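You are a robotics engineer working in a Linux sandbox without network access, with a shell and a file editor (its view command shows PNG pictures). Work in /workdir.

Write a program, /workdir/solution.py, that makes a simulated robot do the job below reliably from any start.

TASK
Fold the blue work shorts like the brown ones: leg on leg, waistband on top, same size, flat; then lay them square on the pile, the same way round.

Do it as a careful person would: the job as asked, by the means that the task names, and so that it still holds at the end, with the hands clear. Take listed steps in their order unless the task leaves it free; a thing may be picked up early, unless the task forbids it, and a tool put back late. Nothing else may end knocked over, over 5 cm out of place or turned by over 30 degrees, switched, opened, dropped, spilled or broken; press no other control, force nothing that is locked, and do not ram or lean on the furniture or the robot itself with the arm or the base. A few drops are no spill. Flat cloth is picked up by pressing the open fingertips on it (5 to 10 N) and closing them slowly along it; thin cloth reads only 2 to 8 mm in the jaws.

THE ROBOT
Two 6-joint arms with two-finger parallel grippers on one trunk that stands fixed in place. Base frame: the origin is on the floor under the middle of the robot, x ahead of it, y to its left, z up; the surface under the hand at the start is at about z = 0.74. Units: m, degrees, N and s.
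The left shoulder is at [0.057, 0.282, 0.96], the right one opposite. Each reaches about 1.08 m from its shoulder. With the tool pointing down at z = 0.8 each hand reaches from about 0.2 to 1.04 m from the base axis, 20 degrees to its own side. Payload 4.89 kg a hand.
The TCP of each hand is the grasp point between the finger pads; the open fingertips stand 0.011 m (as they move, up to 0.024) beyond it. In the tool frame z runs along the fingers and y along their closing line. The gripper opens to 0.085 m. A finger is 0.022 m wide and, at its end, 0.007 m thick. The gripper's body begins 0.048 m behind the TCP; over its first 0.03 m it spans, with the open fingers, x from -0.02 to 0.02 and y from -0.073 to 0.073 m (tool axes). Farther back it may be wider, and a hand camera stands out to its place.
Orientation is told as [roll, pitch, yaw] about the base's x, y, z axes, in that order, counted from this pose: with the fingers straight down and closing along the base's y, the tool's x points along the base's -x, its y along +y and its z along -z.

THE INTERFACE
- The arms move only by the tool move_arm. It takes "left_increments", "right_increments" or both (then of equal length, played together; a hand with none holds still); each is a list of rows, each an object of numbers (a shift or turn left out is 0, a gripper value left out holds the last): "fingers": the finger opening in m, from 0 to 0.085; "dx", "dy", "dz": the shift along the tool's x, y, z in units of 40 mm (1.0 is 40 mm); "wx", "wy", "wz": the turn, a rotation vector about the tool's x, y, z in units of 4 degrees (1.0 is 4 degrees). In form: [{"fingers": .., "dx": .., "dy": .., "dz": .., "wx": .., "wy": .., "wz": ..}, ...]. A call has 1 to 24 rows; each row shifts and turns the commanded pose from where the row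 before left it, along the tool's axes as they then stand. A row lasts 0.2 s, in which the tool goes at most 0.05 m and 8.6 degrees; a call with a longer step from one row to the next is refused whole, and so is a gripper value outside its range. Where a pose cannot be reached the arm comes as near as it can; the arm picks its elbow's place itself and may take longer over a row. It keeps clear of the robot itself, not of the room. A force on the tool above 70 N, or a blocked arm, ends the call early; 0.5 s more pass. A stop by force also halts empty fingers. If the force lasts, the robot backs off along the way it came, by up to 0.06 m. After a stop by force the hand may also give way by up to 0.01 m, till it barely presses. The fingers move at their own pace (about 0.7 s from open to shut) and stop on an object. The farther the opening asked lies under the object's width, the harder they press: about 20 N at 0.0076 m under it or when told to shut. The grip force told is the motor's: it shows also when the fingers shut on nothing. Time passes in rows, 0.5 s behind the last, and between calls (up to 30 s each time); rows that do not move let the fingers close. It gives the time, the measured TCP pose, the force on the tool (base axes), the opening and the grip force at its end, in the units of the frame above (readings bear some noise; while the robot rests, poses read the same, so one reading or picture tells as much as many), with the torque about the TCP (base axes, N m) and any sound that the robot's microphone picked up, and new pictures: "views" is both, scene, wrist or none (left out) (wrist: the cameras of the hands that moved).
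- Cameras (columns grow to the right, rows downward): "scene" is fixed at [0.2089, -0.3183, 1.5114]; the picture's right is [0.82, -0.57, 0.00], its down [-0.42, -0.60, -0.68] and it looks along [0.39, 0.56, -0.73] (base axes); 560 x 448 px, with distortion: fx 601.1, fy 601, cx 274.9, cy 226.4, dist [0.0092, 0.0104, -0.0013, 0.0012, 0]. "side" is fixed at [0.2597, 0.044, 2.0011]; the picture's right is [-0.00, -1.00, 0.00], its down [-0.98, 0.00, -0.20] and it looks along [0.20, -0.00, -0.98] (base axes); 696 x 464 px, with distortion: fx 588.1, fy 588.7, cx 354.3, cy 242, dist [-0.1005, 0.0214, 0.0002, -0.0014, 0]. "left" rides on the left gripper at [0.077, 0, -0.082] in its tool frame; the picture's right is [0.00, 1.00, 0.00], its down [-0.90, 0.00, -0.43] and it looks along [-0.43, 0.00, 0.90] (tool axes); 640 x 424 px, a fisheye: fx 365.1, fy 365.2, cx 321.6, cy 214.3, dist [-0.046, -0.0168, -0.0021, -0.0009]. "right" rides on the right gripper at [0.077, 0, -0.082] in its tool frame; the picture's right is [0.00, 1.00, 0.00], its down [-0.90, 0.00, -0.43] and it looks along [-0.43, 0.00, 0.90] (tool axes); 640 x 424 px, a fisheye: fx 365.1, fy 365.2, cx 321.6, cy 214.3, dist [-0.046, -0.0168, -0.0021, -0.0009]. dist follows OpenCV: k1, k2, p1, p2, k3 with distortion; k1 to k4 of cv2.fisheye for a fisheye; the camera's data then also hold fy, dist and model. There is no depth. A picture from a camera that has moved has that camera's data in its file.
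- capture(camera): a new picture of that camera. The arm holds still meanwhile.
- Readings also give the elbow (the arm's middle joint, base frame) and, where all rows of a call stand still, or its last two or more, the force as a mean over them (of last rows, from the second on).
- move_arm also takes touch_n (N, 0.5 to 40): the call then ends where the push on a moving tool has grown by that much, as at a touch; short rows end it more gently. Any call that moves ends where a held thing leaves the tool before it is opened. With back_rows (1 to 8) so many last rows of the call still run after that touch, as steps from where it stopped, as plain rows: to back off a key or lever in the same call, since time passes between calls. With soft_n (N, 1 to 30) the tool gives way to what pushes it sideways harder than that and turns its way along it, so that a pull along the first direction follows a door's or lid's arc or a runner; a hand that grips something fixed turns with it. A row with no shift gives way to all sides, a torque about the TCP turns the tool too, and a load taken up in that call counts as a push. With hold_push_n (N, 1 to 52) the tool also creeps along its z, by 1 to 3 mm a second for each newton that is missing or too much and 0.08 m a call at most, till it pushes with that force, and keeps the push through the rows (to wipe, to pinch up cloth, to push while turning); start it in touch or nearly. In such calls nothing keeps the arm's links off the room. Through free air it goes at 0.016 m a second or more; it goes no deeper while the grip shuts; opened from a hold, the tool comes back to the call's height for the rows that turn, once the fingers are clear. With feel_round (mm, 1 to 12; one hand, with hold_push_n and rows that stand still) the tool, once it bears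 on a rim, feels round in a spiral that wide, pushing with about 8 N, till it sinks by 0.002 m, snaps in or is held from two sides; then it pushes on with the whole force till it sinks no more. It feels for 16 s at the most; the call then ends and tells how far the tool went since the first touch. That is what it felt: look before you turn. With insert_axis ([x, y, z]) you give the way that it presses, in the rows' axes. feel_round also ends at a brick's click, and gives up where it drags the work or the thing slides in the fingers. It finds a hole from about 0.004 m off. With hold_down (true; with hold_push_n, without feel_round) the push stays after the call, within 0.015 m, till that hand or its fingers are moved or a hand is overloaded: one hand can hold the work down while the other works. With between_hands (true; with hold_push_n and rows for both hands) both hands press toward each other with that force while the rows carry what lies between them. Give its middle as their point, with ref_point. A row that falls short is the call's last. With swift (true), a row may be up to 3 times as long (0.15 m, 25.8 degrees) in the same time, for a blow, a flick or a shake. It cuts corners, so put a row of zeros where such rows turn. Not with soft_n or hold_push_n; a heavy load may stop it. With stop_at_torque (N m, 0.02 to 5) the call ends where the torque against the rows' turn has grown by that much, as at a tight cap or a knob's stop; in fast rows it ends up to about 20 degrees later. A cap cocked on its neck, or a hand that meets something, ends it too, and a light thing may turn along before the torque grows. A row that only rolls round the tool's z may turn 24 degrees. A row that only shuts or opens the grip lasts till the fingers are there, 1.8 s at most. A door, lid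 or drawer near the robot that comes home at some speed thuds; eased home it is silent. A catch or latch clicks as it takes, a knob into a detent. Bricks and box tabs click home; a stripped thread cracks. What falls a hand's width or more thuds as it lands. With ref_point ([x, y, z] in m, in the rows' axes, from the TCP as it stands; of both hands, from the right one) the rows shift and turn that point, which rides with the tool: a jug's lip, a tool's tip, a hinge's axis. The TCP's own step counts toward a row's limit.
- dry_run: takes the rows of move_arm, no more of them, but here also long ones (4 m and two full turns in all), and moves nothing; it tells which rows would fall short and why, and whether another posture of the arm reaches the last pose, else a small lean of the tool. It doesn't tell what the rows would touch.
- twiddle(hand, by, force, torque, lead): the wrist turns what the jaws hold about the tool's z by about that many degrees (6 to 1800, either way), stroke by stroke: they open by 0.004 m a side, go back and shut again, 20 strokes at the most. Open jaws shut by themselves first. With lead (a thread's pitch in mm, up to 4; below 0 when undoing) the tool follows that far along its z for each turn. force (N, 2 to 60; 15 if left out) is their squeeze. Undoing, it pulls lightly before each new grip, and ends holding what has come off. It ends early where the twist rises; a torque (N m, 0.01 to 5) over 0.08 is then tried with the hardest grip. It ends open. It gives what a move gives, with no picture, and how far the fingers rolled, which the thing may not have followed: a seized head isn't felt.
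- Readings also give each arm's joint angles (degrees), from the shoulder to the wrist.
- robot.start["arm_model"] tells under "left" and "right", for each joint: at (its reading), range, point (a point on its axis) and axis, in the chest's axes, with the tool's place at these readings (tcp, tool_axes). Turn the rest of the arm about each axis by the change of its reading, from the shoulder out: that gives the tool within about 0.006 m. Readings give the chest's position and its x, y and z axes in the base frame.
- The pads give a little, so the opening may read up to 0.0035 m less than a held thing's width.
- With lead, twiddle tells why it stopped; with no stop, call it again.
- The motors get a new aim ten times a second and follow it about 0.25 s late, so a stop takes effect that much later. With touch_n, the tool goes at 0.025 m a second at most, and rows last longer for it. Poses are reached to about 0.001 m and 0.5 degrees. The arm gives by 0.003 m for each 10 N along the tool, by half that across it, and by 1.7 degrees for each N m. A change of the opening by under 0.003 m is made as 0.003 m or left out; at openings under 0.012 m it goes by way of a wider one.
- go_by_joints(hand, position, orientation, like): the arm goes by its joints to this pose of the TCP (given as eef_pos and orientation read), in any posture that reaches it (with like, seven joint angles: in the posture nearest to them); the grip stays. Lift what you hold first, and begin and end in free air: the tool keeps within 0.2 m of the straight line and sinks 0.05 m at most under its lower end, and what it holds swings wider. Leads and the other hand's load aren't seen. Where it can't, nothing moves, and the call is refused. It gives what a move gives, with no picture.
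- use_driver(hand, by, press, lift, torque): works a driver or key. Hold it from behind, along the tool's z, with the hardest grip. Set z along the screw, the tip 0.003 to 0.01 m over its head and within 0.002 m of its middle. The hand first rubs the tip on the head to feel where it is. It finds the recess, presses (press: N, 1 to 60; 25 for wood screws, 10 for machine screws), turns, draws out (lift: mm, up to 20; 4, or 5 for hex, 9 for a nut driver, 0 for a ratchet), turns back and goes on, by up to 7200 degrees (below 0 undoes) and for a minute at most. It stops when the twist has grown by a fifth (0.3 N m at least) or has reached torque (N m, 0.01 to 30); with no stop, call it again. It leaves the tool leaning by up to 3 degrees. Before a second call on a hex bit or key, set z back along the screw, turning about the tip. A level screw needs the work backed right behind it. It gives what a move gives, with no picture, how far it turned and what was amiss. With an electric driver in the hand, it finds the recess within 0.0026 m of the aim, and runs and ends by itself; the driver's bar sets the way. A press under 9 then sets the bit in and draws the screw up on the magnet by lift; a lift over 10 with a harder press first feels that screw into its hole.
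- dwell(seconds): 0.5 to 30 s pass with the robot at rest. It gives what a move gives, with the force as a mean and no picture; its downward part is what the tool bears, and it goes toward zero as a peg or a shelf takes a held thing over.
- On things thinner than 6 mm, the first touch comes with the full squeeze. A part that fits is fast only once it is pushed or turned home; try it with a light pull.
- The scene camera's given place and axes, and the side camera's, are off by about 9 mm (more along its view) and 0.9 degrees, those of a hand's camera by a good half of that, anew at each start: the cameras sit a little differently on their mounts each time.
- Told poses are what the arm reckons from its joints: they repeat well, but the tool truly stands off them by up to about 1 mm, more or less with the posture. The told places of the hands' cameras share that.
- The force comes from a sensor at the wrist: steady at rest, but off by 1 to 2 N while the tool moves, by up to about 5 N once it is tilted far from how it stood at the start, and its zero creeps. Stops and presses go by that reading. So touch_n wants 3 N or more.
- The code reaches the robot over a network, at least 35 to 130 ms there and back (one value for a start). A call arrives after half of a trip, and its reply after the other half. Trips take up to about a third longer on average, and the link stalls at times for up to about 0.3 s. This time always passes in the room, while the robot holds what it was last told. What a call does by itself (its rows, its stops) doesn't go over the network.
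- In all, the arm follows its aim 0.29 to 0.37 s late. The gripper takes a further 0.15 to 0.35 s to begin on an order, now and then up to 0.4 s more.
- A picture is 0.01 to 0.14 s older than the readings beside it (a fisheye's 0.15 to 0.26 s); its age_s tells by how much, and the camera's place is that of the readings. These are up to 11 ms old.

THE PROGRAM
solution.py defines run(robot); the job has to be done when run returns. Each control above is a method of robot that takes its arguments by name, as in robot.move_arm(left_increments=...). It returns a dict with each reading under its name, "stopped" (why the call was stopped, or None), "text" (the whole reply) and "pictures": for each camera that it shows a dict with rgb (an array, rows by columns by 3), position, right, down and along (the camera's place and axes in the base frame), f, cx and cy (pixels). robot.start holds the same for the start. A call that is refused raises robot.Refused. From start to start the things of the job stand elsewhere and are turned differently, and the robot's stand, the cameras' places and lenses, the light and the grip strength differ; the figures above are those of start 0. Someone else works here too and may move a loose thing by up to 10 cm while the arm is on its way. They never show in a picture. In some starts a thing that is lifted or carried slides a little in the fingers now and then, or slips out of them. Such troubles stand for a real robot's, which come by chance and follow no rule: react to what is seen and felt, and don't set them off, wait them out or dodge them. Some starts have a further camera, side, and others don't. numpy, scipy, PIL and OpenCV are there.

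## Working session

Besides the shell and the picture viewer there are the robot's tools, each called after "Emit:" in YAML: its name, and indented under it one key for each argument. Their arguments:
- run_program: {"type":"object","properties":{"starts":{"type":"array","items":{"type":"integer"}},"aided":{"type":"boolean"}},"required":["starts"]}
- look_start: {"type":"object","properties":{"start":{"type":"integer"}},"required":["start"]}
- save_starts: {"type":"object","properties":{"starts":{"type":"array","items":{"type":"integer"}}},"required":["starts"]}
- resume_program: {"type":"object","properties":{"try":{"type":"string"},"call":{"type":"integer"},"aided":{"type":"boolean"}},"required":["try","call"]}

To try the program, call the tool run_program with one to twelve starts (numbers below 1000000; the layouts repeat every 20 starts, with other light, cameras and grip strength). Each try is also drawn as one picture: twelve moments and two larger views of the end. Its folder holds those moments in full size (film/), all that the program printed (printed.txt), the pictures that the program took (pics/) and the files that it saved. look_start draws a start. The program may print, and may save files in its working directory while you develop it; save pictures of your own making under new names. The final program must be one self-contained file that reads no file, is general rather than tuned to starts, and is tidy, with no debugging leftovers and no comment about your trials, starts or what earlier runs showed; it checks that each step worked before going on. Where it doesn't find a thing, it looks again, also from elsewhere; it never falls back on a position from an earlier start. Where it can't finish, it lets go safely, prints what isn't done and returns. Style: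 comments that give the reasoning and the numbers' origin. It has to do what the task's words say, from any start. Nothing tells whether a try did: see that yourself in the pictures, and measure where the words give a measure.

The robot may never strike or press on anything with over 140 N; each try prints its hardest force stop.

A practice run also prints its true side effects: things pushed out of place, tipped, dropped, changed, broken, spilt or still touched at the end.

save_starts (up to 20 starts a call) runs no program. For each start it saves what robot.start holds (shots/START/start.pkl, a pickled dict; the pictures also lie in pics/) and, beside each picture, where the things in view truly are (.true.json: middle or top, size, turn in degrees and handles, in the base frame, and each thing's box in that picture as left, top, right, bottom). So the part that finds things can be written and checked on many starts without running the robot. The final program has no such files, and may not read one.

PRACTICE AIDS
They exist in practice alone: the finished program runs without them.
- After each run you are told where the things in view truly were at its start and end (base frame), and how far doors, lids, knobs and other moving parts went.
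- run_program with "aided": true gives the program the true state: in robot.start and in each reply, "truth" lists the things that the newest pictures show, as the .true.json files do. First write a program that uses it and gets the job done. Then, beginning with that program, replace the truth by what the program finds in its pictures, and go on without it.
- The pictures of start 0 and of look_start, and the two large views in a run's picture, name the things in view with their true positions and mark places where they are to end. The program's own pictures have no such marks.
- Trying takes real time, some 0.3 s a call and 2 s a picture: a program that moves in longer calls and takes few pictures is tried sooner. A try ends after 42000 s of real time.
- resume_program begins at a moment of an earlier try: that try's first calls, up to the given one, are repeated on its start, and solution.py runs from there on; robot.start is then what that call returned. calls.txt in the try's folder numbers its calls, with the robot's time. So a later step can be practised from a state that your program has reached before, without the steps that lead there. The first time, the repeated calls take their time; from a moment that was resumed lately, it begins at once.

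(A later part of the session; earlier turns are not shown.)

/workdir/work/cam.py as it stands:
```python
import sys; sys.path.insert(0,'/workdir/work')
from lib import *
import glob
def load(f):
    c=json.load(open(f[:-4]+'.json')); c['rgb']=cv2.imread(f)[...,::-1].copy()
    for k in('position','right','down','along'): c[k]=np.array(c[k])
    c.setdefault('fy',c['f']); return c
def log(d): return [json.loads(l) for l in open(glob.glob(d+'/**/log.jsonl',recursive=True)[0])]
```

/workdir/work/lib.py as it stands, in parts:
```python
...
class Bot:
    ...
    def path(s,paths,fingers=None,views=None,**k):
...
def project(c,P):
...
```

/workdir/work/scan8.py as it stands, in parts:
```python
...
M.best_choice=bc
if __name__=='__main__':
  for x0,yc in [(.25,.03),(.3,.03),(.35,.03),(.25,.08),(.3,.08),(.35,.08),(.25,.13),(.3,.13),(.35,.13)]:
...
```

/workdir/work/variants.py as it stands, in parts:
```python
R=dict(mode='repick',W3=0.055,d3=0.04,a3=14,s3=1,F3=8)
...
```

Emit:
run_program:
  starts: [0,3,9,12,13,1,10,18,14,17,7,11]
  aided: true

```text
start 0: the program ran to its end; ended at 140 s after 74 calls; force stops 0; side effects: none; picture: runs/008_start0/film.png
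truly, at the start (base frame, m): blue work shorts middle [0.488, 0.03, 0.743], its own corners (two of the hem, then the upper outer ends) [[0.25, -0.287, 0.746], [0.25, 0.347, 0.746], [0.73, 0.229, 0.746], [0.729, -0.165, 0.75]], the middle of its top edge [0.73, 0.03, 0.743], 100% lying open; folded brown shorts middle [0.454, -0.467, 0.764], turned -83.0 degrees
truly, at the end (base frame, m): blue work shorts middle [0.438, -0.443, 0.781], its own corners (two of the hem, then the upper outer ends) [[0.556, -0.601, 0.767], [0.539, -0.588, 0.772], [0.577, -0.465, 0.805], [0.593, -0.492, 0.78]], the middle of its top edge [0.564, -0.302, 0.779], 31% lying open; folded brown shorts middle [0.454, -0.467, 0.764], turned -83.0 degrees; folded brown shorts middle [0.459, -0.46, 0.748], turned -85.0 degrees

start 3: the program ran to its end; ended at 114 s after 36 calls; force stops 0; side effects: none; picture: runs/008_start3/film.png
truly, at the start (base frame, m): blue work shorts middle [0.538, 0.13, 0.743], its own corners (two of the hem, then the upper outer ends) [[0.3, -0.187, 0.746], [0.3, 0.447, 0.746], [0.78, 0.329, 0.746], [0.779, -0.065, 0.75]], the middle of its top edge [0.78, 0.13, 0.743], 100% lying open; folded brown shorts middle [0.489, -0.42, 0.764], turned -96.0 degrees; folded brown shorts middle [0.495, -0.415, 0.748], turned -99.0 degrees
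truly, at the end (base frame, m): blue work shorts middle [0.538, 0.13, 0.743], its own corners (two of the hem, then the upper outer ends) [[0.3, -0.187, 0.746], [0.3, 0.447, 0.746], [0.78, 0.329, 0.746], [0.779, -0.065, 0.75]], the middle of its top edge [0.78, 0.13, 0.743], 100% lying open; folded brown shorts middle [0.489, -0.42, 0.764], turned -96.0 degrees; folded brown shorts middle [0.495, -0.415, 0.748], turned -99.0 degrees
Not done: could not lay leg on leg (the fingers did not catch the side seam).

start 9: the program ran to its end; ended at 142 s after 74 calls; force stops 0; side effects: none; picture: runs/008_start9/film.png
truly, at the start (base frame, m): blue work shorts middle [0.588, 0.03, 0.743], its own corners (two of the hem, then the upper outer ends) [[0.35, -0.287, 0.746], [0.35, 0.347, 0.746], [0.83, 0.229, 0.746], [0.829, -0.165, 0.75]], the middle of its top edge [0.83, 0.03, 0.743], 100% lying open; folded brown shorts middle [0.475, -0.475, 0.764], turned -83.0 degrees; folded brown shorts middle [0.48, -0.468, 0.748], turned -86.0 degrees
truly, at the end (base frame, m): blue work shorts middle [0.47, -0.457, 0.782], its own corners (two of the hem, then the upper outer ends) [[0.572, -0.614, 0.774], [0.563, -0.622, 0.767], [0.619, -0.512, 0.797], [0.616, -0.496, 0.777]], the middle of its top edge [0.605, -0.326, 0.792], 30% lying open; folded brown shorts middle [0.475, -0.475, 0.764], turned -83.0 degrees; folded brown shorts middle [0.48, -0.468, 0.748], turned -86.0 degrees

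start 12: the program ran to its end; ended at 146 s after 80 calls; force stops 0; side effects: none; picture: runs/008_start12/film.png
truly, at the start (base frame, m): blue work shorts middle [0.538, 0.08, 0.743], its own corners (two of the hem, then the upper outer ends) [[0.3, -0.237, 0.746], [0.3, 0.397, 0.746], [0.78, 0.279, 0.746], [0.779, -0.115, 0.75]], the middle of its top edge [0.78, 0.08, 0.743], 100% lying open; folded brown shorts middle [0.543, -0.44, 0.764], turned -70.0 degrees; folded brown shorts middle [0.546, -0.432, 0.748], turned -72.0 degrees
truly, at the end (base frame, m): blue work shorts middle [0.534, -0.428, 0.782], its own corners (two of the hem, then the upper outer ends) [[0.684, -0.527, 0.769], [0.662, -0.546, 0.762], [0.684, -0.445, 0.809], [0.683, -0.455, 0.777]], the middle of its top edge [0.646, -0.279, 0.79], 30% lying open; folded brown shorts middle [0.543, -0.44, 0.764], turned -70.0 degrees; folded brown shorts middle [0.546, -0.432, 0.748], turned -72.0 degrees

start 13: the program ran to its end; ended at 141 s after 74 calls; force stops 0; side effects: none; picture: runs/008_start13/film.png
truly, at the start (base frame, m): blue work shorts middle [0.538, 0.03, 0.743], its own corners (two of the hem, then the upper outer ends) [[0.3, -0.287, 0.746], [0.3, 0.347, 0.746], [0.78, 0.229, 0.746], [0.779, -0.165, 0.75]], the middle of its top edge [0.78, 0.03, 0.743], 100% lying open; folded brown shorts middle [0.509, -0.503, 0.764], turned -97.0 degrees; folded brown shorts middle [0.515, -0.498, 0.748], turned -99.0 degrees
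truly, at the end (base frame, m): blue work shorts middle [0.5, -0.486, 0.781], its own corners (two of the hem, then the upper outer ends) [[0.551, -0.669, 0.777], [0.535, -0.669, 0.781], [0.643, -0.556, 0.802], [0.649, -0.555, 0.777]], the middle of its top edge [0.669, -0.377, 0.792], 31% lying open; folded brown shorts middle [0.509, -0.503, 0.764], turned -97.0 degrees; folded brown shorts middle [0.515, -0.498, 0.748], turned -99.0 degrees

start 1: the program ran to its end; ended at 119 s after 65 calls; force stops 0; side effects: none; picture: runs/008_start1/film.png
truly, at the start (base frame, m): blue work shorts middle [0.538, 0.03, 0.743], its own corners (two of the hem, then the upper outer ends) [[0.3, -0.287, 0.746], [0.3, 0.347, 0.746], [0.779, 0.229, 0.746], [0.779, -0.165, 0.75]], the middle of its top edge [0.78, 0.03, 0.743], 100% lying open; folded brown shorts middle [0.463, -0.52, 0.764], turned -69.0 degrees; folded brown shorts middle [0.466, -0.512, 0.748], turned -72.0 degrees
truly, at the end (base frame, m): blue work shorts middle [0.431, -0.512, 0.782], its own corners (two of the hem, then the upper outer ends) [[0.567, -0.646, 0.784], [0.55, -0.649, 0.773], [0.585, -0.518, 0.801], [0.59, -0.522, 0.779]], the middle of its top edge [0.534, -0.345, 0.786], 30% lying open; folded brown shorts middle [0.463, -0.52, 0.764], turned -69.0 degrees; folded brown shorts middle [0.466, -0.512, 0.748], turned -72.0 degrees

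start 10: the program ran to its end; ended at 117 s after 62 calls; force stops 0; side effects: none; picture: runs/008_start10/film.png
truly, at the start (base frame, m): blue work shorts middle [0.588, 0.08, 0.743], its own corners (two of the hem, then the upper outer ends) [[0.35, -0.237, 0.746], [0.35, 0.397, 0.746], [0.83, 0.279, 0.746], [0.829, -0.115, 0.75]], the middle of its top edge [0.83, 0.08, 0.743], 100% lying open; folded brown shorts middle [0.569, -0.447, 0.764], turned -96.0 degrees; folded brown shorts middle [0.575, -0.442, 0.748], turned -98.0 degrees
truly, at the end (base frame, m): blue work shorts middle [0.554, -0.42, 0.781], its own corners (two of the hem, then the upper outer ends) [[0.624, -0.6, 0.772], [0.606, -0.581, 0.774], [0.697, -0.477, 0.799], [0.691, -0.499, 0.78]], the middle of its top edge [0.712, -0.307, 0.78], 31% lying open; folded brown shorts middle [0.569, -0.447, 0.764], turned -96.0 degrees; folded brown shorts middle [0.575, -0.442, 0.748], turned -98.0 degrees

start 18: the program ran to its end; ended at 125 s after 65 calls; force stops 0; side effects: none; picture: runs/008_start18/film.png
truly, at the start (base frame, m): blue work shorts middle [0.488, 0.13, 0.743], its own corners (two of the hem, then the upper outer ends) [[0.25, -0.187, 0.746], [0.25, 0.447, 0.746], [0.73, 0.329, 0.746], [0.729, -0.065, 0.75]], the middle of its top edge [0.73, 0.13, 0.743], 100% lying open; folded brown shorts middle [0.425, -0.378, 0.764], turned -96.0 degrees; folded brown shorts middle [0.431, -0.373, 0.748], turned -98.0 degrees
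truly, at the end (base frame, m): blue work shorts middle [0.403, -0.364, 0.782], its own corners (two of the hem, then the upper outer ends) [[0.495, -0.515, 0.772], [0.451, -0.496, 0.773], [0.526, -0.446, 0.812], [0.53, -0.449, 0.779]], the middle of its top edge [0.566, -0.28, 0.791], 30% lying open; folded brown shorts middle [0.425, -0.378, 0.764], turned -96.0 degrees; folded brown shorts middle [0.431, -0.373, 0.748], turned -98.0 degrees

start 14: the program ran to its end; ended at 105 s after 53 calls; force stops 0; side effects: none; picture: runs/008_start14/film.png
truly, at the start (base frame, m): blue work shorts middle [0.488, 0.03, 0.743], its own corners (two of the hem, then the upper outer ends) [[0.25, -0.287, 0.746], [0.25, 0.347, 0.746], [0.729, 0.229, 0.746], [0.729, -0.165, 0.75]], the middle of its top edge [0.73, 0.03, 0.743], 100% lying open; folded brown shorts middle [0.454, -0.526, 0.764], turned -69.0 degrees; folded brown shorts middle [0.457, -0.519, 0.748], turned -72.0 degrees
truly, at the end (base frame, m): blue work shorts middle [0.427, -0.519, 0.782], its own corners (two of the hem, then the upper outer ends) [[0.568, -0.633, 0.784], [0.548, -0.625, 0.773], [0.573, -0.526, 0.806], [0.59, -0.529, 0.779]], the middle of its top edge [0.534, -0.364, 0.794], 30% lying open; folded brown shorts middle [0.454, -0.526, 0.764], turned -69.0 degrees; folded brown shorts middle [0.457, -0.519, 0.748], turned -72.0 degrees

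start 17: the program ran to its end; ended at 108 s after 57 calls; force stops 0; side effects: none; picture: runs/008_start17/film.png
truly, at the start (base frame, m): blue work shorts middle [0.538, 0.03, 0.743], its own corners (two of the hem, then the upper outer ends) [[0.3, -0.287, 0.746], [0.3, 0.347, 0.746], [0.78, 0.229, 0.746], [0.779, -0.165, 0.75]], the middle of its top edge [0.78, 0.03, 0.743], 100% lying open; folded brown shorts middle [0.557, -0.496, 0.764], turned -116.0 degrees; folded brown shorts middle [0.565, -0.492, 0.748], turned -118.0 degrees
truly, at the end (base frame, m): blue work shorts middle [0.54, -0.464, 0.782], its own corners (two of the hem, then the upper outer ends) [[0.532, -0.648, 0.785], [0.522, -0.64, 0.774], [0.657, -0.576, 0.802], [0.662, -0.581, 0.779]], the middle of its top edge [0.739, -0.422, 0.797], 31% lying open; folded brown shorts middle [0.557, -0.496, 0.764], turned -116.0 degrees; folded brown shorts middle [0.565, -0.492, 0.748], turned -118.0 degrees

start 7: the program ran to its end; ended at 111 s after 53 calls; force stops 0; side effects: none; picture: runs/008_start7/film.png
truly, at the start (base frame, m): blue work shorts middle [0.488, 0.03, 0.743], its own corners (two of the hem, then the upper outer ends) [[0.25, -0.287, 0.746], [0.25, 0.347, 0.746], [0.73, 0.229, 0.746], [0.729, -0.165, 0.75]], the middle of its top edge [0.73, 0.03, 0.743], 100% lying open
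truly, at the end (base frame, m): blue work shorts middle [0.406, -0.497, 0.782], its own corners (two of the hem, then the upper outer ends) [[0.52, -0.64, 0.779], [0.469, -0.636, 0.773], [0.564, -0.525, 0.801], [0.565, -0.515, 0.779]], the middle of its top edge [0.527, -0.342, 0.789], 30% lying open; folded brown shorts middle [0.432, -0.518, 0.764], turned -79.0 degrees; folded brown shorts middle [0.437, -0.511, 0.748], turned -82.0 degrees

start 11: the program ran to its end; ended at 109 s after 53 calls; force stops 0; side effects: none; picture: runs/008_start11/film.png
truly, at the start (base frame, m): blue work shorts middle [0.488, 0.13, 0.743], its own corners (two of the hem, then the upper outer ends) [[0.25, -0.187, 0.746], [0.25, 0.447, 0.746], [0.73, 0.329, 0.746], [0.729, -0.065, 0.75]], the middle of its top edge [0.73, 0.13, 0.743], 100% lying open
truly, at the end (base frame, m): blue work shorts middle [0.372, -0.352, 0.782], its own corners (two of the hem, then the upper outer ends) [[0.441, -0.534, 0.771], [0.411, -0.498, 0.773], [0.516, -0.421, 0.801], [0.513, -0.435, 0.78]], the middle of its top edge [0.54, -0.247, 0.779], 31% lying open; folded brown shorts middle [0.396, -0.38, 0.764], turned -98.0 degrees; folded brown shorts middle [0.402, -0.375, 0.748], turned -100.0 degrees
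```

```bash
cd /workdir && ls runs/008_start0 runs/008_start0/pics | head -120; cat > work/s8.py <<'EOF'
import sys,json,glob,numpy as np
np.set_printoptions(precision=3,suppress=True,linewidth=220)
tags=sys.argv[1].split(',')
for d in sys.argv[2:]:
    L=[json.loads(l) for l in open(glob.glob(d+'/**/log.jsonl',recursive=True)[0])]
    print(d.split('/')[-1],L[0].get('v') if 'v' in tags else ''); n=0
    for l in L:
        if l['tag']=='call': n+=1
        if l['tag'] in tags or l['stop']:
            s=f"  [{n}] {l['tag']:9s} r{l['real']}"
            if 'left' in l: s+=f" gap {l['left']['gap']*1000:.1f} {l['right']['gap']*1000:.1f} Fz {l['left']['F'][2]:.0f} {l['right']['F'][2]:.0f}"
            if l.get('blue'):
                oc=np.array(l['blue']['own_corners']); s+=f" hemd {np.round((oc[1]-oc[0])*1000).astype(int)} waistd {np.round((oc[2]-oc[3])*1000).astype(int)} rhem {oc[0][:2]} neck {np.array(l['blue']['neck'])} top {l['blue']['top_z']}"
            for k in('shorts','pile','half','packet','laid'):
                if k in l: o=l[k]; s+=f" {k}({o['c'][0]:.3f},{o['c'][1]:.3f} {o['yaw']:.1f} {o['L']:.3f}x{o['W']:.3f})"
            for k in('errors','table','choice','room','why'):
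                if k in l: s+=f" {k}={l[k]}"
            print(s,l['stop'] or '')
EOF
python3 work/s8.py v,found,hover,pinched,trouble runs/008_*
```

```text
runs/008_start0:
calls.txt
film
film.png
log.jsonl
pics
printed.txt
solution.py

runs/008_start0/pics:
000_left.json
000_left.png
000_right.json
000_right.png
000_scene.json
000_scene.png
000_side.json
000_side.png
002_left.json
002_left.png
003_left.json
003_left.png
006_right.json
006_right.png
008_right.json
008_right.png
009_left.json
009_left.png
011_right.json
011_right.png
012_right.json
012_right.png
017_scene.json
017_scene.png
020_scene.json
020_scene.png
022_scene.json
022_scene.png
025_scene.json
025_scene.png
033_scene.json
033_scene.png
034_right.json
034_right.png
035_right.json
035_right.png
037_right.json
037_right.png
038_right.json
038_right.png
039_scene.json
039_scene.png
040_side.json
040_side.png
047_scene.json
047_scene.png
049_scene.json
049_scene.png
050_side.json
050_side.png
052_scene.json
052_scene.png
053_side.json
053_side.png
055_scene.json
055_scene.png
057_scene.json
057_scene.png
060_right.json
060_right.png
062_right.json
062_right.png
063_scene.json
063_scene.png
064_side.json
064_side.png
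070_scene.json
070_scene.png
072_scene.json
072_scene.png
073_side.json
073_side.png
075_scene.json
075_scene.png
076_side.json
076_side.png
078_scene.json
078_scene.png
080_scene.json
080_scene.png
082_scene.json
082_scene.png
084_right.json
084_right.png
085_right.json
085_right.png
087_scene.json
087_scene.png
088_side.json
088_side.png
008_start0 {'mode': 'repick', 'W3': 0.055, 'd3': 0.04, 'a3': 14, 's3': 1, 'F3': 8}
  [6] found     r46 gap 85.2 85.2 Fz 0 -1 hemd [  0 634   0] waistd [  1 394  -4] rhem [ 0.25  -0.287] neck [0.73  0.03  0.743] top 0.757 shorts(0.485,0.038 0.2 0.478x0.616) pile(0.455,-0.466 6.8 0.265x0.305) 
  [9] hover     r84 gap 37.9 37.9 Fz 1 0 hemd [  0 634   0] waistd [  1 394  -4] rhem [ 0.25  -0.287] neck [0.73  0.03  0.743] top 0.757 errors={'left': -0.00038847701959096847, 'right': 0.0009711925489774212} 
  [11] pinched   r323 gap 4.3 7.7 Fz 2 12 hemd [ -1 611  -1] waistd [ -2 366  -8] rhem [ 0.253 -0.287] neck [0.731 0.033 0.743] top 0.759 table=[0.7426997972804291, 0.7432430336439284] 
008_start1 {'mode': 'hold', 'pat': 10}
  [6] found     r42 gap 85.1 85.1 Fz 1 0 hemd [  0 634   0] waistd [  0 394  -4] rhem [ 0.3   -0.287] neck [0.78  0.03  0.743] top 0.757 shorts(0.546,0.028 0.8 0.482x0.628) pile(0.462,-0.519 20.0 0.267x0.305) 
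  [9] hover     r82 gap 37.6 38.4 Fz 1 0 hemd [  0 634   0] waistd [  0 394  -4] rhem [ 0.3   -0.287] neck [0.78  0.03  0.743] top 0.757 errors={'left': 0.0034896572926872223, 'right': 0.0025486858898699596} 
  [11] pinched   r248 gap 4.0 7.2 Fz 3 12 hemd [  0 605  -2] waistd [  0 358  -8] rhem [ 0.304 -0.286] neck [0.782 0.034 0.742] top 0.761 table=[0.7420992991372284, 0.7428430336439283] 
008_start10 {'mode': 'hold', 'EDGE_INSET': 0.002}
  [6] found     r43 gap 85.3 85.3 Fz -0 0 hemd [  0 634   0] waistd [  1 394  -4] rhem [ 0.35  -0.237] neck [0.83  0.08  0.743] top 0.757 shorts(0.592,0.082 0.2 0.480x0.616) pile(0.567,-0.434 -6.2 0.268x0.306) 
  [9] hover     r79 gap 37.9 38.4 Fz 1 1 hemd [  0 634   0] waistd [  1 394  -4] rhem [ 0.35  -0.237] neck [0.83  0.08  0.743] top 0.757 errors={'left': 0.003107816156727744, 'right': 0.001748146588159356} 
  [11] pinched   r426 gap 5.6 7.6 Fz 6 10 hemd [  2 603  -3] waistd [ -2 359  -8] rhem [ 0.355 -0.234] neck [0.834 0.084 0.742] top 0.761 table=[0.741678548696576, 0.7412813840271635] 
  [28] call      r1002 gap 23.9 33.6 Fz 4 3 hemd [12 13 19] waistd [ 0 23 19] rhem [ 0.383 -0.252] neck [0.814 0.058 0.746] top 0.779 stopped in row 11 (right hand): the held thing left the tool; the commanded pose is now the measured one
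008_start11 {'EDGE_FORCE': 7.0}
  [6] found     r47 gap 85.1 85.1 Fz -0 -0 hemd [  0 634   0] waistd [  1 394  -4] rhem [ 0.25  -0.187] neck [0.73  0.13  0.743] top 0.757 shorts(0.492,0.130 0.0 0.478x0.622) pile(0.393,-0.378 -8.2 0.265x0.306) 
  [9] hover     r86 gap 38.1 38.5 Fz 2 2 hemd [  0 634   0] waistd [  1 394  -4] rhem [ 0.25  -0.187] neck [0.73  0.13  0.743] top 0.757 errors={'left': 0.0033999999999999968, 'right': 0.001999999999999998} 
  [11] pinched   r239 gap 2.4 7.7 Fz 8 7 hemd [  4 605   9] waistd [ -1 361  -8] rhem [ 0.252 -0.187] neck [0.731 0.132 0.742] top 0.759 table=[0.7412992659275469, 0.742733300533693] 
008_start12 {'mode': 'repick', 'W3': 0.05, 'd3': 0.045, 'a3': 0, 's3': 0.5, 'F3': 12, 'pat': 25}
  [6] found     r45 gap 85.0 85.0 Fz 0 -0 hemd [  0 634   0] waistd [  1 394  -4] rhem [ 0.3   -0.237] neck [0.78  0.08  0.743] top 0.757 shorts(0.544,0.079 0.5 0.482x0.628) pile(0.539,-0.429 19.5 0.266x0.305) 
  [9] hover     r84 gap 37.8 38.2 Fz 1 0 hemd [  0 634   0] waistd [  1 394  -4] rhem [ 0.3   -0.237] neck [0.78  0.08  0.743] top 0.757 errors={'left': 0.002076831097416975, 'right': 0.0} 
  [11] pinched   r498 gap 8.2 6.6 Fz 8 11 hemd [  2 601  -2] waistd [  2 362  -6] rhem [ 0.303 -0.234] neck [0.783 0.083 0.743] top 0.763 table=[0.7408992991372284, 0.7424333320620877] 
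  [32] call      r1112 gap 31.2 41.3 Fz 4 2 hemd [14 -4 15] waistd [ 3 10 25] rhem [ 0.316 -0.231] neck [0.779 0.035 0.76 ] top 0.775 stopped in row 10 (right hand): the held thing left the tool; the commanded pose is now the measured one
008_start13 {'mode': 'repick', 'W3': 0.05, 'd3': 0.03, 'a3': 18, 's3': 1, 'F3': 5}
  [6] found     r42 gap 85.1 85.1 Fz -0 -0 hemd [  0 634   0] waistd [  1 394  -4] rhem [ 0.3   -0.287] neck [0.78  0.03  0.743] top 0.757 shorts(0.543,0.032 0.5 0.483x0.630) pile(0.504,-0.501 -7.0 0.271x0.306) 
  [9] hover     r78 gap 38.3 38.0 Fz -0 0 hemd [  0 634   0] waistd [  1 394  -4] rhem [ 0.3   -0.287] neck [0.78  0.03  0.743] top 0.757 errors={'left': -0.0018880282703790656, 'right': -0.00018196884051863745} 
  [11] pinched   r240 gap 5.6 7.3 Fz 5 10 hemd [ -1 607  -2] waistd [ -1 360  -8] rhem [ 0.303 -0.286] neck [0.781 0.034 0.742] top 0.759 table=[0.7411007433211338, 0.7427553839364495] 
008_start14 {}
  [6] found     r44 gap 85.1 85.1 Fz -0 1 hemd [  0 634   0] waistd [  0 394  -4] rhem [ 0.25  -0.287] neck [0.73  0.03  0.743] top 0.757 shorts(0.485,0.025 0.0 0.480x0.628) pile(0.453,-0.526 20.2 0.267x0.305) 
  [9] hover     r82 gap 37.4 38.5 Fz -1 1 hemd [  0 634   0] waistd [  0 394  -4] rhem [ 0.25  -0.287] neck [0.73  0.03  0.743] top 0.757 errors={'left': 0.003799999999999996, 'right': 0.005799999999999995} 
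  [11] pinched   r289 gap 4.6 8.4 Fz 1 16 hemd [ -3 607  -1] waistd [ -2 363  -8] rhem [ 0.254 -0.286] neck [0.731 0.035 0.742] top 0.758 table=[0.7425993987661721, 0.7430429256812107] 
008_start17 {'pat': 10}
  [6] found     r44 gap 85.3 85.3 Fz 0 -0 hemd [  0 634   0] waistd [  1 394  -4] rhem [ 0.3   -0.287] neck [0.78  0.03  0.743] top 0.757 shorts(0.541,0.024 0.2 0.483x0.628) pile(0.554,-0.486 -26.0 0.267x0.300) 
  [9] hover     r85 gap 38.5 37.5 Fz 2 0 hemd [  0 634   0] waistd [  1 394  -4] rhem [ 0.3   -0.287] neck [0.78  0.03  0.743] top 0.757 errors={'left': 0.004183513836830212, 'right': 0.003884770195909685} 
  [11] pinched   r268 gap 4.7 8.5 Fz 5 11 hemd [ -1 606  -1] waistd [  0 363  -7] rhem [ 0.303 -0.287] neck [0.781 0.033 0.742] top 0.759 table=[0.741599845361221, 0.7429212294522965] 
008_start18 {'mode': 'hold', 'pat': 25}
  [6] found     r46 gap 85.3 85.3 Fz 0 0 hemd [  0 634   0] waistd [  1 394  -4] rhem [ 0.25  -0.187] neck [0.73  0.13  0.743] top 0.757 shorts(0.490,0.128 0.0 0.482x0.630) pile(0.422,-0.376 -6.2 0.260x0.306) 
  [9] hover     r84 gap 37.4 38.2 Fz -1 1 hemd [  0 634   0] waistd [  1 394  -4] rhem [ 0.25  -0.187] neck [0.73  0.13  0.743] top 0.757 errors={'left': 0.000999999999999999, 'right': -0.002199999999999998} 
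  [11] pinched   r261 gap 4.0 6.1 Fz 6 11 hemd [  2 606  -2] waistd [  1 362  -1] rhem [ 0.252 -0.184] neck [0.733 0.131 0.743] top 0.759 table=[0.7416005785335997, 0.7429334266471754] 
008_start3 {'mode': 'repick', 'W3': 0.055, 'd3': 0.04, 'a3': 14, 's3': 0, 'F3': 8, 'pat': 10}
  [6] found     r44 gap 85.3 85.3 Fz 0 -2 hemd [  0 634   0] waistd [  1 394  -4] rhem [ 0.3   -0.187] neck [0.78  0.13  0.743] top 0.757 shorts(0.538,0.125 0.0 0.482x0.628) pile(0.486,-0.423 -6.8 0.263x0.306) 
  [9] hover     r86 gap 38.0 38.4 Fz 0 0 hemd [  0 634   0] waistd [  1 394  -4] rhem [ 0.3   -0.187] neck [0.78  0.13  0.743] top 0.757 errors={'left': 0.004399999999999996, 'right': None} 
  [15] hover     r149 gap 38.0 38.4 Fz 1 1 hemd [  0 634   0] waistd [  1 394  -4] rhem [ 0.3   -0.187] neck [0.78  0.13  0.743] top 0.757 errors={'left': 0.004399999999999996, 'right': None} 
  [21] hover     r219 gap 37.6 38.4 Fz 0 1 hemd [  0 634   0] waistd [  1 394  -4] rhem [ 0.3   -0.187] neck [0.78  0.13  0.743] top 0.757 errors={'left': 0.003799999999999996, 'right': None} 
  [27] hover     r283 gap 38.4 38.4 Fz 1 0 hemd [  0 634   0] waistd [  1 394  -4] rhem [ 0.3   -0.187] neck [0.78  0.13  0.743] top 0.757 errors={'left': 0.004199999999999996, 'right': None} 
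  [31] trouble   r315 gap 85.3 38.4 Fz 0 -1 hemd [  0 634   0] waistd [  1 394  -4] rhem [ 0.3   -0.187] neck [0.78  0.13  0.743] top 0.757 why=the fingers did not catch the side seam 
008_start7 {'EDGE_OPENING': 0.03}
  [6] found     r42 gap 85.1 85.1 Fz 0 -0 hemd [  0 634   0] waistd [  1 394  -4] rhem [ 0.25  -0.287] neck [0.73  0.03  0.743] top 0.757 shorts(0.494,0.027 0.0 0.482x0.632) pile(0.432,-0.509 9.8 0.264x0.306) 
  [9] hover     r80 gap 30.0 30.0 Fz -0 0 hemd [  0 634   0] waistd [  1 394  -4] rhem [ 0.25  -0.287] neck [0.73  0.03  0.743] top 0.757 errors={'left': 0.001199999999999999, 'right': -0.00019999999999999982} 
  [11] pinched   r453 gap 2.3 6.3 Fz 11 10 hemd [  9 615  10] waistd [ -2 369  -8] rhem [ 0.253 -0.287] neck [0.73  0.034 0.742] top 0.756 table=[0.742099845361221, 0.7418997014752596] 
008_start9 {'mode': 'repick', 'W3': 0.065, 'd3': 0.05, 'a3': 14, 's3': 1, 'F3': 12}
  [6] found     r45 gap 85.3 85.3 Fz -0 -1 hemd [  0 634   0] waistd [  1 394  -4] rhem [ 0.35  -0.287] neck [0.83  0.03  0.743] top 0.757 shorts(0.588,0.027 0.0 0.486x0.644) pile(0.476,-0.469 6.5 0.264x0.305) 
  [9] hover     r86 gap 38.0 37.7 Fz -1 0 hemd [  0 634   0] waistd [  1 394  -4] rhem [ 0.35  -0.287] neck [0.83  0.03  0.743] top 0.757 errors={'left': -0.0025999999999999977, 'right': -0.001999999999999998} 
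  [11] pinched   r439 gap 6.0 8.3 Fz 2 12 hemd [ -5 608  -1] waistd [ -1 360  -7] rhem [ 0.355 -0.285] neck [0.833 0.034 0.742] top 0.759 table=[0.7423001103946023, 0.741724690822593] 
```

```bash
cd /workdir && python3 work/s8.py half,pinched2,packet,pinched3,laid,released,done runs/008_*; ls runs/008_start*/pics/*side.png | awk -F/ '{a[$2]=$0} END{for(k in a) print a[k]}' | sort
```

```text
008_start0 
  [24] half      r797 gap 0.0 85.2 Fz -0 -1 hemd [ 2 25 18] waistd [-26  16  20] rhem [ 0.255 -0.292] neck [0.725 0.026 0.754] top 0.769 pile(0.453,-0.465 6.5 0.266x0.301) half(0.490,-0.127 0.2 0.485x0.323) 
  [28] pinched2  r1027 gap 12.7 11.5 Fz 14 14 hemd [-2 32 18] waistd [-25  18  20] rhem [ 0.285 -0.295] neck [0.701 0.017 0.758] top 0.78 
  [31] laid      r1372 gap 7.7 10.8 Fz 0 -1 hemd [-23  20   0] waistd [-15  33  28] rhem [ 0.657 -0.214] neck [0.71  0.083 0.752] top 0.791 
  [36] packet    r1469 gap 50.4 85.2 Fz -1 -0 hemd [-24  20   0] waistd [-14  32  27] rhem [ 0.658 -0.214] neck [0.711 0.083 0.748] top 0.775 packet(0.576,-0.062 0.2 0.274x0.302) 
  [40] pinched3  r1594 gap 8.4 10.3 Fz 8 6 hemd [-24  20   0] waistd [-13  30  26] rhem [ 0.661 -0.212] neck [0.71  0.084 0.749] top 0.779 
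  [43] laid      r1945 gap 7.2 9.1 Fz 0 -1 hemd [-18  13   3] waistd [-17  28  25] rhem [ 0.557 -0.601] neck [ 0.565 -0.303  0.782] top 0.822 
  [45] released  r2032 gap 49.9 50.4 Fz -0 -1 hemd [-17  13   5] waistd [-16  27  25] rhem [ 0.556 -0.601] neck [ 0.564 -0.302  0.779] top 0.805 
  [48] done      r2055 gap 49.9 85.2 Fz -0 -0 hemd [-17  13   5] waistd [-16  27  25] rhem [ 0.556 -0.601] neck [ 0.564 -0.302  0.779] top 0.805 pile(0.453,-0.465 6.5 0.266x0.301) laid(0.453,-0.461 6.5 0.268x0.300) 
008_start1 
  [27] half      r843 gap 0.0 85.1 Fz 0 0 hemd [ 8  0 15] waistd [-25  -5  20] rhem [ 0.304 -0.29 ] neck [0.78  0.011 0.76 ] top 0.773 pile(0.462,-0.520 19.8 0.266x0.303) half(0.547,-0.135 0.8 0.484x0.309) 
  [31] pinched2  r1116 gap 9.1 8.0 Fz 15 16 hemd [ 5  3 16] waistd [-22  -3  20] rhem [ 0.346 -0.296] neck [0.754 0.004 0.758] top 0.78 
  [34] laid      r1466 gap 7.7 7.2 Fz 2 0 hemd [-14   2 -13] waistd [-2  6 22] rhem [ 0.642 -0.227] neck [0.703 0.072 0.757] top 0.793 
  [37] laid      r1858 gap 7.7 7.2 Fz 3 2 hemd [-16  -2 -12] waistd [-5  4 22] rhem [ 0.567 -0.646] neck [ 0.534 -0.344  0.787] top 0.824 
  [39] released  r1952 gap 50.4 50.4 Fz 2 0 hemd [-17  -3 -11] waistd [-5  4 22] rhem [ 0.567 -0.646] neck [ 0.534 -0.345  0.786] top 0.81 
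  [42] done      r1977 gap 50.4 85.1 Fz 0 0 hemd [-17  -3 -11] waistd [-5  4 22] rhem [ 0.567 -0.646] neck [ 0.534 -0.345  0.786] top 0.81 pile(0.462,-0.520 19.8 0.266x0.303) laid(0.455,-0.527 19.8 0.275x0.301) 
008_start10 
  [24] half      r856 gap 0.0 85.3 Fz -0 0 hemd [12 13 20] waistd [ 1 23 19] rhem [ 0.362 -0.253] neck [0.837 0.055 0.747] top 0.767 pile(0.568,-0.434 -6.2 0.268x0.304) half(0.600,-0.082 0.2 0.483x0.313) 
  [28] call      r1002 gap 23.9 33.6 Fz 4 3 hemd [12 13 19] waistd [ 0 23 19] rhem [ 0.383 -0.252] neck [0.814 0.058 0.746] top 0.779 stopped in row 11 (right hand): the held thing left the tool; the commanded pose is now the measured one
  [29] pinched2  r1091 gap 10.8 9.9 Fz 6 8 hemd [13 15 20] waistd [ 0 23 19] rhem [ 0.388 -0.251] neck [0.807 0.059 0.748] top 0.784 
  [32] laid      r1385 gap 10.4 9.7 Fz -1 0 hemd [-38  23  -1] waistd [ 5 25 20] rhem [ 0.65  -0.183] neck [0.705 0.119 0.75 ] top 0.793 
  [35] laid      r1737 gap 9.9 9.7 Fz -1 -0 hemd [-18  19   2] waistd [ 6 21 19] rhem [ 0.624 -0.6  ] neck [ 0.711 -0.307  0.782] top 0.824 
  [37] released  r1823 gap 50.0 49.6 Fz -1 -0 hemd [-18  19   2] waistd [ 6 22 19] rhem [ 0.624 -0.6  ] neck [ 0.712 -0.307  0.78 ] top 0.809 
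  [40] done      r1848 gap 50.0 85.3 Fz -1 -1 hemd [-18  19   2] waistd [ 6 22 19] rhem [ 0.624 -0.6  ] neck [ 0.712 -0.307  0.78 ] top 0.809 pile(0.568,-0.434 -6.2 0.268x0.304) laid(0.562,-0.430 -6.2 0.275x0.303) 
008_start11 
  [24] half      r734 gap 0.0 85.1 Fz -0 0 hemd [ 1 58 21] waistd [-4 15 21] rhem [ 0.252 -0.186] neck [0.734 0.118 0.752] top 0.776 pile(0.392,-0.376 -8.2 0.266x0.302) half(0.491,-0.025 0.0 0.484x0.308) 
  [28] pinched2  r956 gap 10.9 10.9 Fz 14 15 hemd [ 2 58 24] waistd [-4 16 21] rhem [ 0.281 -0.186] neck [0.705 0.118 0.753] top 0.789 
  [31] laid      r1353 gap 8.4 9.5 Fz 1 1 hemd [-29  36   2] waistd [ 3 14 20] rhem [ 0.44  -0.534] neck [ 0.539 -0.247  0.781] top 0.826 
  [33] released  r1450 gap 50.0 49.7 Fz 0 -1 hemd [-30  36   2] waistd [ 3 14 21] rhem [ 0.441 -0.534] neck [ 0.54  -0.247  0.779] top 0.807 
  [36] done      r1470 gap 50.0 85.1 Fz -0 0 hemd [-30  36   2] waistd [ 3 14 21] rhem [ 0.441 -0.534] neck [ 0.54  -0.247  0.779] top 0.807 pile(0.392,-0.376 -8.2 0.266x0.302) laid(0.380,-0.372 -8.2 0.279x0.296) 
008_start12 
  [28] half      r976 gap 0.0 85.0 Fz -0 0 hemd [13 -5 14] waistd [ 3 10 25] rhem [ 0.297 -0.227] neck [0.795 0.037 0.756] top 0.773 pile(0.541,-0.429 19.8 0.265x0.302) half(0.550,-0.078 0.5 0.496x0.290) 
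  [32] call      r1112 gap 31.2 41.3 Fz 4 2 hemd [14 -4 15] waistd [ 3 10 25] rhem [ 0.316 -0.231] neck [0.779 0.035 0.76 ] top 0.775 stopped in row 10 (right hand): the held thing left the tool; the commanded pose is now the measured one
  [33] pinched2  r1192 gap 10.1 9.0 Fz 7 8 hemd [15 -1 19] waistd [ 2 11 25] rhem [ 0.327 -0.232] neck [0.769 0.035 0.762] top 0.782 
  [36] laid      r1549 gap 9.4 8.2 Fz -0 1 hemd [-52  -9  -3] waistd [ 9 14 30] rhem [ 0.668 -0.157] neck [0.719 0.095 0.761] top 0.79 
  [41] packet    r1640 gap 49.5 85.0 Fz 0 0 hemd [-52  -9  -3] waistd [10 14 29] rhem [ 0.668 -0.157] neck [0.72  0.096 0.757] top 0.779 packet(0.580,-0.018 0.5 0.283x0.290) 
  [45] pinched3  r1793 gap 7.4 10.9 Fz 11 13 hemd [-48 -13  -4] waistd [ 4 14 32] rhem [ 0.666 -0.154] neck [0.709 0.099 0.763] top 0.781 
  [48] laid      r2106 gap 6.2 10.1 Fz -0 0 hemd [-22 -19  -8] waistd [ 0 10 34] rhem [ 0.684 -0.527] neck [ 0.645 -0.281  0.796] top 0.824 
  [50] released  r2164 gap 49.9 49.9 Fz -0 0 hemd [-22 -19  -7] waistd [ 1 10 32] rhem [ 0.684 -0.527] neck [ 0.646 -0.279  0.79 ] top 0.811 
  [53] done      r2182 gap 49.9 84.6 Fz 0 -0 hemd [-22 -19  -7] waistd [ 1 10 32] rhem [ 0.684 -0.527] neck [ 0.646 -0.279  0.79 ] top 0.811 pile(0.541,-0.429 19.8 0.265x0.302) laid(0.552,-0.424 19.8 0.279x0.287) 
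008_start13 
  [24] half      r758 gap 0.0 84.8 Fz 1 -0 hemd [ 4 -3  2] waistd [-18  -3  12] rhem [ 0.304 -0.291] neck [0.776 0.013 0.761] top 0.767 pile(0.504,-0.501 -7.2 0.270x0.305) half(0.534,-0.138 0.5 0.492x0.310) 
  [28] pinched2  r924 gap 11.2 9.6 Fz 15 17 hemd [ 3 -2  2] waistd [-17  -3  11] rhem [ 0.335 -0.291] neck [0.749 0.013 0.761] top 0.781 
  [31] laid      r1289 gap 8.3 8.3 Fz 2 -0 hemd [-17  -1   4] waistd [-6  0 25] rhem [ 0.634 -0.224] neck [0.705 0.08  0.762] top 0.792 
  [36] packet    r1413 gap 50.5 85.1 Fz -0 -0 hemd [-17  -1   4] waistd [-5 -1 25] rhem [ 0.634 -0.223] neck [0.705 0.081 0.761] top 0.785 packet(0.565,-0.072 0.5 0.283x0.304) 
  [40] pinched3  r1663 gap 4.3 5.9 Fz 5 5 hemd [-17  -1   4] waistd [-5 -1 25] rhem [ 0.634 -0.223] neck [0.704 0.08  0.76 ] top 0.771 
  [43] laid      r2047 gap 3.6 3.6 Fz 3 -0 hemd [-16   0   3] waistd [-7 -1 24] rhem [ 0.552 -0.669] neck [ 0.668 -0.378  0.797] top 0.806 
  [45] released  r2091 gap 50.2 50.2 Fz 1 -1 hemd [-16   0   4] waistd [-6 -1 25] rhem [ 0.551 -0.669] neck [ 0.669 -0.377  0.792] top 0.806 
  [48] done      r2113 gap 50.2 84.8 Fz 0 -0 hemd [-16   0   4] waistd [-6 -1 25] rhem [ 0.551 -0.669] neck [ 0.669 -0.377  0.792] top 0.806 pile(0.504,-0.501 -7.2 0.270x0.305) laid(0.507,-0.509 -7.2 0.286x0.309) 
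008_start14 
  [24] half      r786 gap 0.0 85.1 Fz -0 0 hemd [ 0  3 15] waistd [-28  -1  23] rhem [ 0.249 -0.295] neck [ 0.733 -0.021  0.763] top 0.772 pile(0.453,-0.528 20.2 0.266x0.302) half(0.493,-0.143 0.0 0.488x0.308) 
  [28] pinched2  r997 gap 12.3 11.5 Fz 14 14 hemd [-1  4 16] waistd [-28  -1  22] rhem [ 0.28  -0.295] neck [ 0.707 -0.025  0.766] top 0.781 
  [31] laid      r1388 gap 8.4 10.5 Fz 3 0 hemd [-20   9 -11] waistd [-17   3  27] rhem [ 0.569 -0.633] neck [ 0.535 -0.369  0.801] top 0.824 
  [33] released  r1481 gap 50.0 50.4 Fz 0 -0 hemd [-20   8 -11] waistd [-17   3  27] rhem [ 0.568 -0.633] neck [ 0.534 -0.364  0.794] top 0.806 
  [36] done      r1502 gap 50.0 85.1 Fz -0 1 hemd [-20   8 -11] waistd [-17   3  27] rhem [ 0.568 -0.633] neck [ 0.534 -0.364  0.794] top 0.806 pile(0.453,-0.528 20.2 0.266x0.302) laid(0.447,-0.530 20.2 0.280x0.286) 
008_start17 
  [27] half      r856 gap 0.0 84.8 Fz -0 0 hemd [ 3  2 15] waistd [-24  -5  17] rhem [ 0.302 -0.29 ] neck [0.777 0.011 0.76 ] top 0.769 pile(0.556,-0.485 -25.8 0.265x0.299) half(0.538,-0.123 0.2 0.478x0.305) 
  [31] pinched2  r1097 gap 10.0 10.5 Fz 14 13 hemd [ 1  4 16] waistd [-23  -5  17] rhem [ 0.335 -0.291] neck [0.748 0.011 0.762] top 0.781 
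  [34] laid      r1457 gap 9.5 9.5 Fz 1 1 hemd [ -9   8 -11] waistd [-5  6 22] rhem [ 0.531 -0.648] neck [ 0.736 -0.424  0.804] top 0.826 
  [36] released  r1538 gap 49.5 49.5 Fz 0 0 hemd [-10   8 -11] waistd [-5  5 23] rhem [ 0.532 -0.648] neck [ 0.739 -0.422  0.797] top 0.813 
  [39] done      r1557 gap 49.5 85.3 Fz -0 0 hemd [-10   8 -11] waistd [-5  5 23] rhem [ 0.532 -0.648] neck [ 0.739 -0.422  0.797] top 0.813 pile(0.556,-0.485 -25.8 0.265x0.299) laid(0.549,-0.482 -25.8 0.283x0.297) 
008_start18 
  [27] half      r893 gap 0.0 85.3 Fz -0 1 hemd [ 4 -9 10] waistd [-5 16 30] rhem [ 0.241 -0.175] neck [0.748 0.067 0.758] top 0.778 pile(0.421,-0.371 -6.2 0.260x0.299) half(0.493,-0.036 0.0 0.496x0.286) 
  [31] pinched2  r1181 gap 10.1 10.4 Fz 15 14 hemd [ 4 -9 11] waistd [-7 16 30] rhem [ 0.271 -0.178] neck [0.717 0.07  0.758] top 0.781 
  [34] laid      r1571 gap 9.7 7.9 Fz 2 1 hemd [-51  13  -1] waistd [-5  3 32] rhem [ 0.67  -0.111] neck [0.714 0.129 0.762] top 0.792 
  [37] laid      r1926 gap 9.7 7.6 Fz 2 -0 hemd [-44  19   0] waistd [-5  2 32] rhem [ 0.496 -0.515] neck [ 0.566 -0.281  0.793] top 0.827 
  [39] released  r2032 gap 50.4 50.0 Fz 0 0 hemd [-44  19   1] waistd [-4  3 33] rhem [ 0.495 -0.515] neck [ 0.566 -0.28   0.791] top 0.812 
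  [42] done      r2053 gap 50.4 85.0 Fz -0 0 hemd [-44  19   1] waistd [-4  3 33] rhem [ 0.495 -0.515] neck [ 0.566 -0.28   0.791] top 0.812 pile(0.421,-0.371 -6.2 0.260x0.299) laid(0.412,-0.368 -6.2 0.272x0.283) 
008_start3 
008_start7 
  [24] half      r897 gap 0.0 85.1 Fz -0 0 hemd [2 3 3] waistd [-7 -6 18] rhem [ 0.256 -0.304] neck [0.725 0.009 0.76 ] top 0.765 pile(0.431,-0.512 10.2 0.264x0.302) half(0.489,-0.141 0.0 0.476x0.312) 
  [28] pinched2  r1141 gap 9.6 10.9 Fz 14 13 hemd [4 1 7] waistd [-7 -5 18] rhem [ 0.284 -0.301] neck [0.691 0.012 0.761] top 0.78 
  [31] laid      r1522 gap 7.6 8.3 Fz 0 2 hemd [-50   4  -6] waistd [ 0 -9 21] rhem [ 0.519 -0.64 ] neck [ 0.526 -0.343  0.79 ] top 0.824 
  [33] released  r1598 gap 50.2 50.2 Fz -1 0 hemd [-51   4  -6] waistd [ -1 -10  22] rhem [ 0.52 -0.64] neck [ 0.527 -0.342  0.789] top 0.82 
  [36] done      r1619 gap 50.2 85.1 Fz -0 0 hemd [-51   4  -6] waistd [ -1 -10  22] rhem [ 0.52 -0.64] neck [ 0.527 -0.342  0.789] top 0.82 pile(0.431,-0.512 10.2 0.264x0.302) laid(0.424,-0.506 10.2 0.270x0.297) 
008_start9 
  [24] half      r880 gap 0.0 85.3 Fz 0 -0 hemd [  3 -14   8] waistd [ -8 -23  11] rhem [ 0.356 -0.286] neck [0.833 0.    0.763] top 0.764 pile(0.476,-0.469 6.5 0.264x0.301) half(0.600,-0.138 0.0 0.478x0.310) 
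  [28] pinched2  r1195 gap 10.9 7.5 Fz 14 14 hemd [  3 -13   8] waistd [ -8 -22  12] rhem [ 0.397 -0.295] neck [ 0.804 -0.006  0.763] top 0.782 
  [31] laid      r1506 gap 10.4 7.3 Fz 1 -1 hemd [-25 -16  -3] waistd [  1 -15  22] rhem [ 0.647 -0.224] neck [0.702 0.055 0.761] top 0.794 
  [36] packet    r1603 gap 50.4 85.3 Fz -0 0 hemd [-26 -16  -2] waistd [  1 -15  21] rhem [ 0.647 -0.224] neck [0.703 0.055 0.76 ] top 0.776 packet(0.571,-0.081 0.0 0.272x0.304) 
  [40] pinched3  r1741 gap 11.2 8.8 Fz 11 10 hemd [-25 -17  -2] waistd [  1 -15  21] rhem [ 0.656 -0.223] neck [0.708 0.056 0.76 ] top 0.78 
  [43] laid      r2088 gap 10.4 8.1 Fz -0 -0 hemd [-8 -7 -7] waistd [  3 -17  19] rhem [ 0.571 -0.615] neck [ 0.604 -0.326  0.793] top 0.829 
  [45] released  r2161 gap 50.4 49.9 Fz -0 -1 hemd [-9 -8 -7] waistd [  3 -16  20] rhem [ 0.572 -0.614] neck [ 0.605 -0.326  0.792] top 0.807 
  [48] done      r2182 gap 50.4 85.3 Fz 0 0 hemd [-9 -8 -7] waistd [  3 -16  20] rhem [ 0.572 -0.614] neck [ 0.605 -0.326  0.792] top 0.807 pile(0.476,-0.469 6.5 0.264x0.301) laid(0.487,-0.470 6.5 0.271x0.302) 
runs/008_start0/pics/088_side.png
runs/008_start1/pics/077_side.png
runs/008_start10/pics/073_side.png
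runs/008_start11/pics/067_side.png
runs/008_start12/pics/095_side.png
runs/008_start13/pics/089_side.png
runs/008_start14/pics/066_side.png
runs/008_start17/pics/069_side.png
runs/008_start18/pics/080_side.png
runs/008_start3/pics/051_side.png
runs/008_start7/pics/066_side.png
runs/008_start9/pics/088_side.png
```

```bash
cd /workdir && cat > work/tops.py <<'EOF'
"""top views (from the last pair of right-hand pictures before a tag) with the true pile outline"""
import sys,json,glob,os; sys.path.insert(0,'/workdir/work')
from cam import *
def pile_rect(t):
    a=math.radians(t['yaw']+90); R=np.array([[math.cos(a),-math.sin(a)],[math.sin(a),math.cos(a)]])
    return np.array([[.139,.1585],[.139,-.1585],[-.139,-.1585],[-.139,.1585]])@R.T+t['centre'][:2]
def top(pics,z,c,half=0.22,res=0.001):
    xs=np.arange(c[0]+half,c[0]-half,-res); ys=np.arange(c[1]+half,c[1]-half,-res)
    X,Y=np.meshgrid(xs,ys,indexing='ij'); out=np.zeros(X.shape+(3,),np.uint8); best=np.full(X.shape,9.)
    for p in pics:
        u,v=project(p,np.dstack([X,Y,np.full_like(X,z)])); off=np.hypot(X-p['position'][0],Y-p['position'][1])
        use=(v>1)&(v<(255 if p['model']=='fisheye' else 1000))&(u>0)&(off<best)
        im=cv2.remap(p['rgb'],u.astype(np.float32),v.astype(np.float32),cv2.INTER_LINEAR); out[use]=im[use]; best[use]=off[use]
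    return out,lambda P:np.round(np.c_[c[1]+half-P[:,1],c[0]+half-P[:,0]]/res).astype(np.int32)
if __name__=='__main__':
    out,which=sys.argv[1:3]; ims=[]
    for d in sys.argv[3:]:
        L=log(d); fs=sorted(glob.glob(d+'/pics/*_right.png'))
        br=[t for l in L for t in l.get('brown',[]) if t['centre'][2]>0.76]
        if not br: continue
        if which=='end': pics=[load(f) for f in fs[-2:]]; z=0.785; c=br[-1]['centre']
        elif which=='pile': pics=[load(f) for f in fs[1:3]]; z=0.772; c=br[0]['centre']
        im,f=top(pics,z,c); im=np.ascontiguousarray(im[...,::-1]); cv2.polylines(im,[f(pile_rect(br[-1]))],True,(0,0,255),1)
        cv2.putText(im,d.split('/')[-1],(4,14),0,0.5,(0,0,255),1); ims.append(im)
    while len(ims)%4: ims.append(0*ims[0])
    cv2.imwrite(out,np.vstack([np.hstack(ims[i:i+4]) for i in range(0,len(ims),4)]))
EOF
python3 work/tops.py work/t.png end runs/008_*; python3 work/tops.py work/t2.png pile runs/008_*
```

```text
Traceback (most recent call last):
  File "/workdir/work/tops.py", line 26, in <module>
    cv2.imwrite(out,np.vstack([np.hstack(ims[i:i+4]) for i in range(0,len(ims),4)]))
                               ~~~~~~~~~^^^^^^^^^^^^
ValueError: all the input array dimensions except for the concatenation axis must match exactly, but along dimension 0, the array at index 0 has size 441 and the array at index 2 has size 440
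Traceback (most recent call last):
  File "/workdir/work/tops.py", line 26, in <module>
    cv2.imwrite(out,np.vstack([np.hstack(ims[i:i+4]) for i in range(0,len(ims),4)]))
                               ~~~~~~~~~^^^^^^^^^^^^
ValueError: all the input array dimensions except for the concatenation axis must match exactly, but along dimension 0, the array at index 0 has size 441 and the array at index 2 has size 440
```

```bash
cd /workdir && sed -i 's|xs=np.arange(c\[0\]+half,c\[0\]-half,-res); ys=np.arange(c\[1\]+half,c\[1\]-half,-res)|n=np.arange(round(2*half/res))*res; xs=c[0]+half-n; ys=c[1]+half-n|' work/tops.py; python3 work/tops.py work/t.png end runs/008_*; python3 work/tops.py work/t2.png pile runs/008_*
```

```text
(no output)
```

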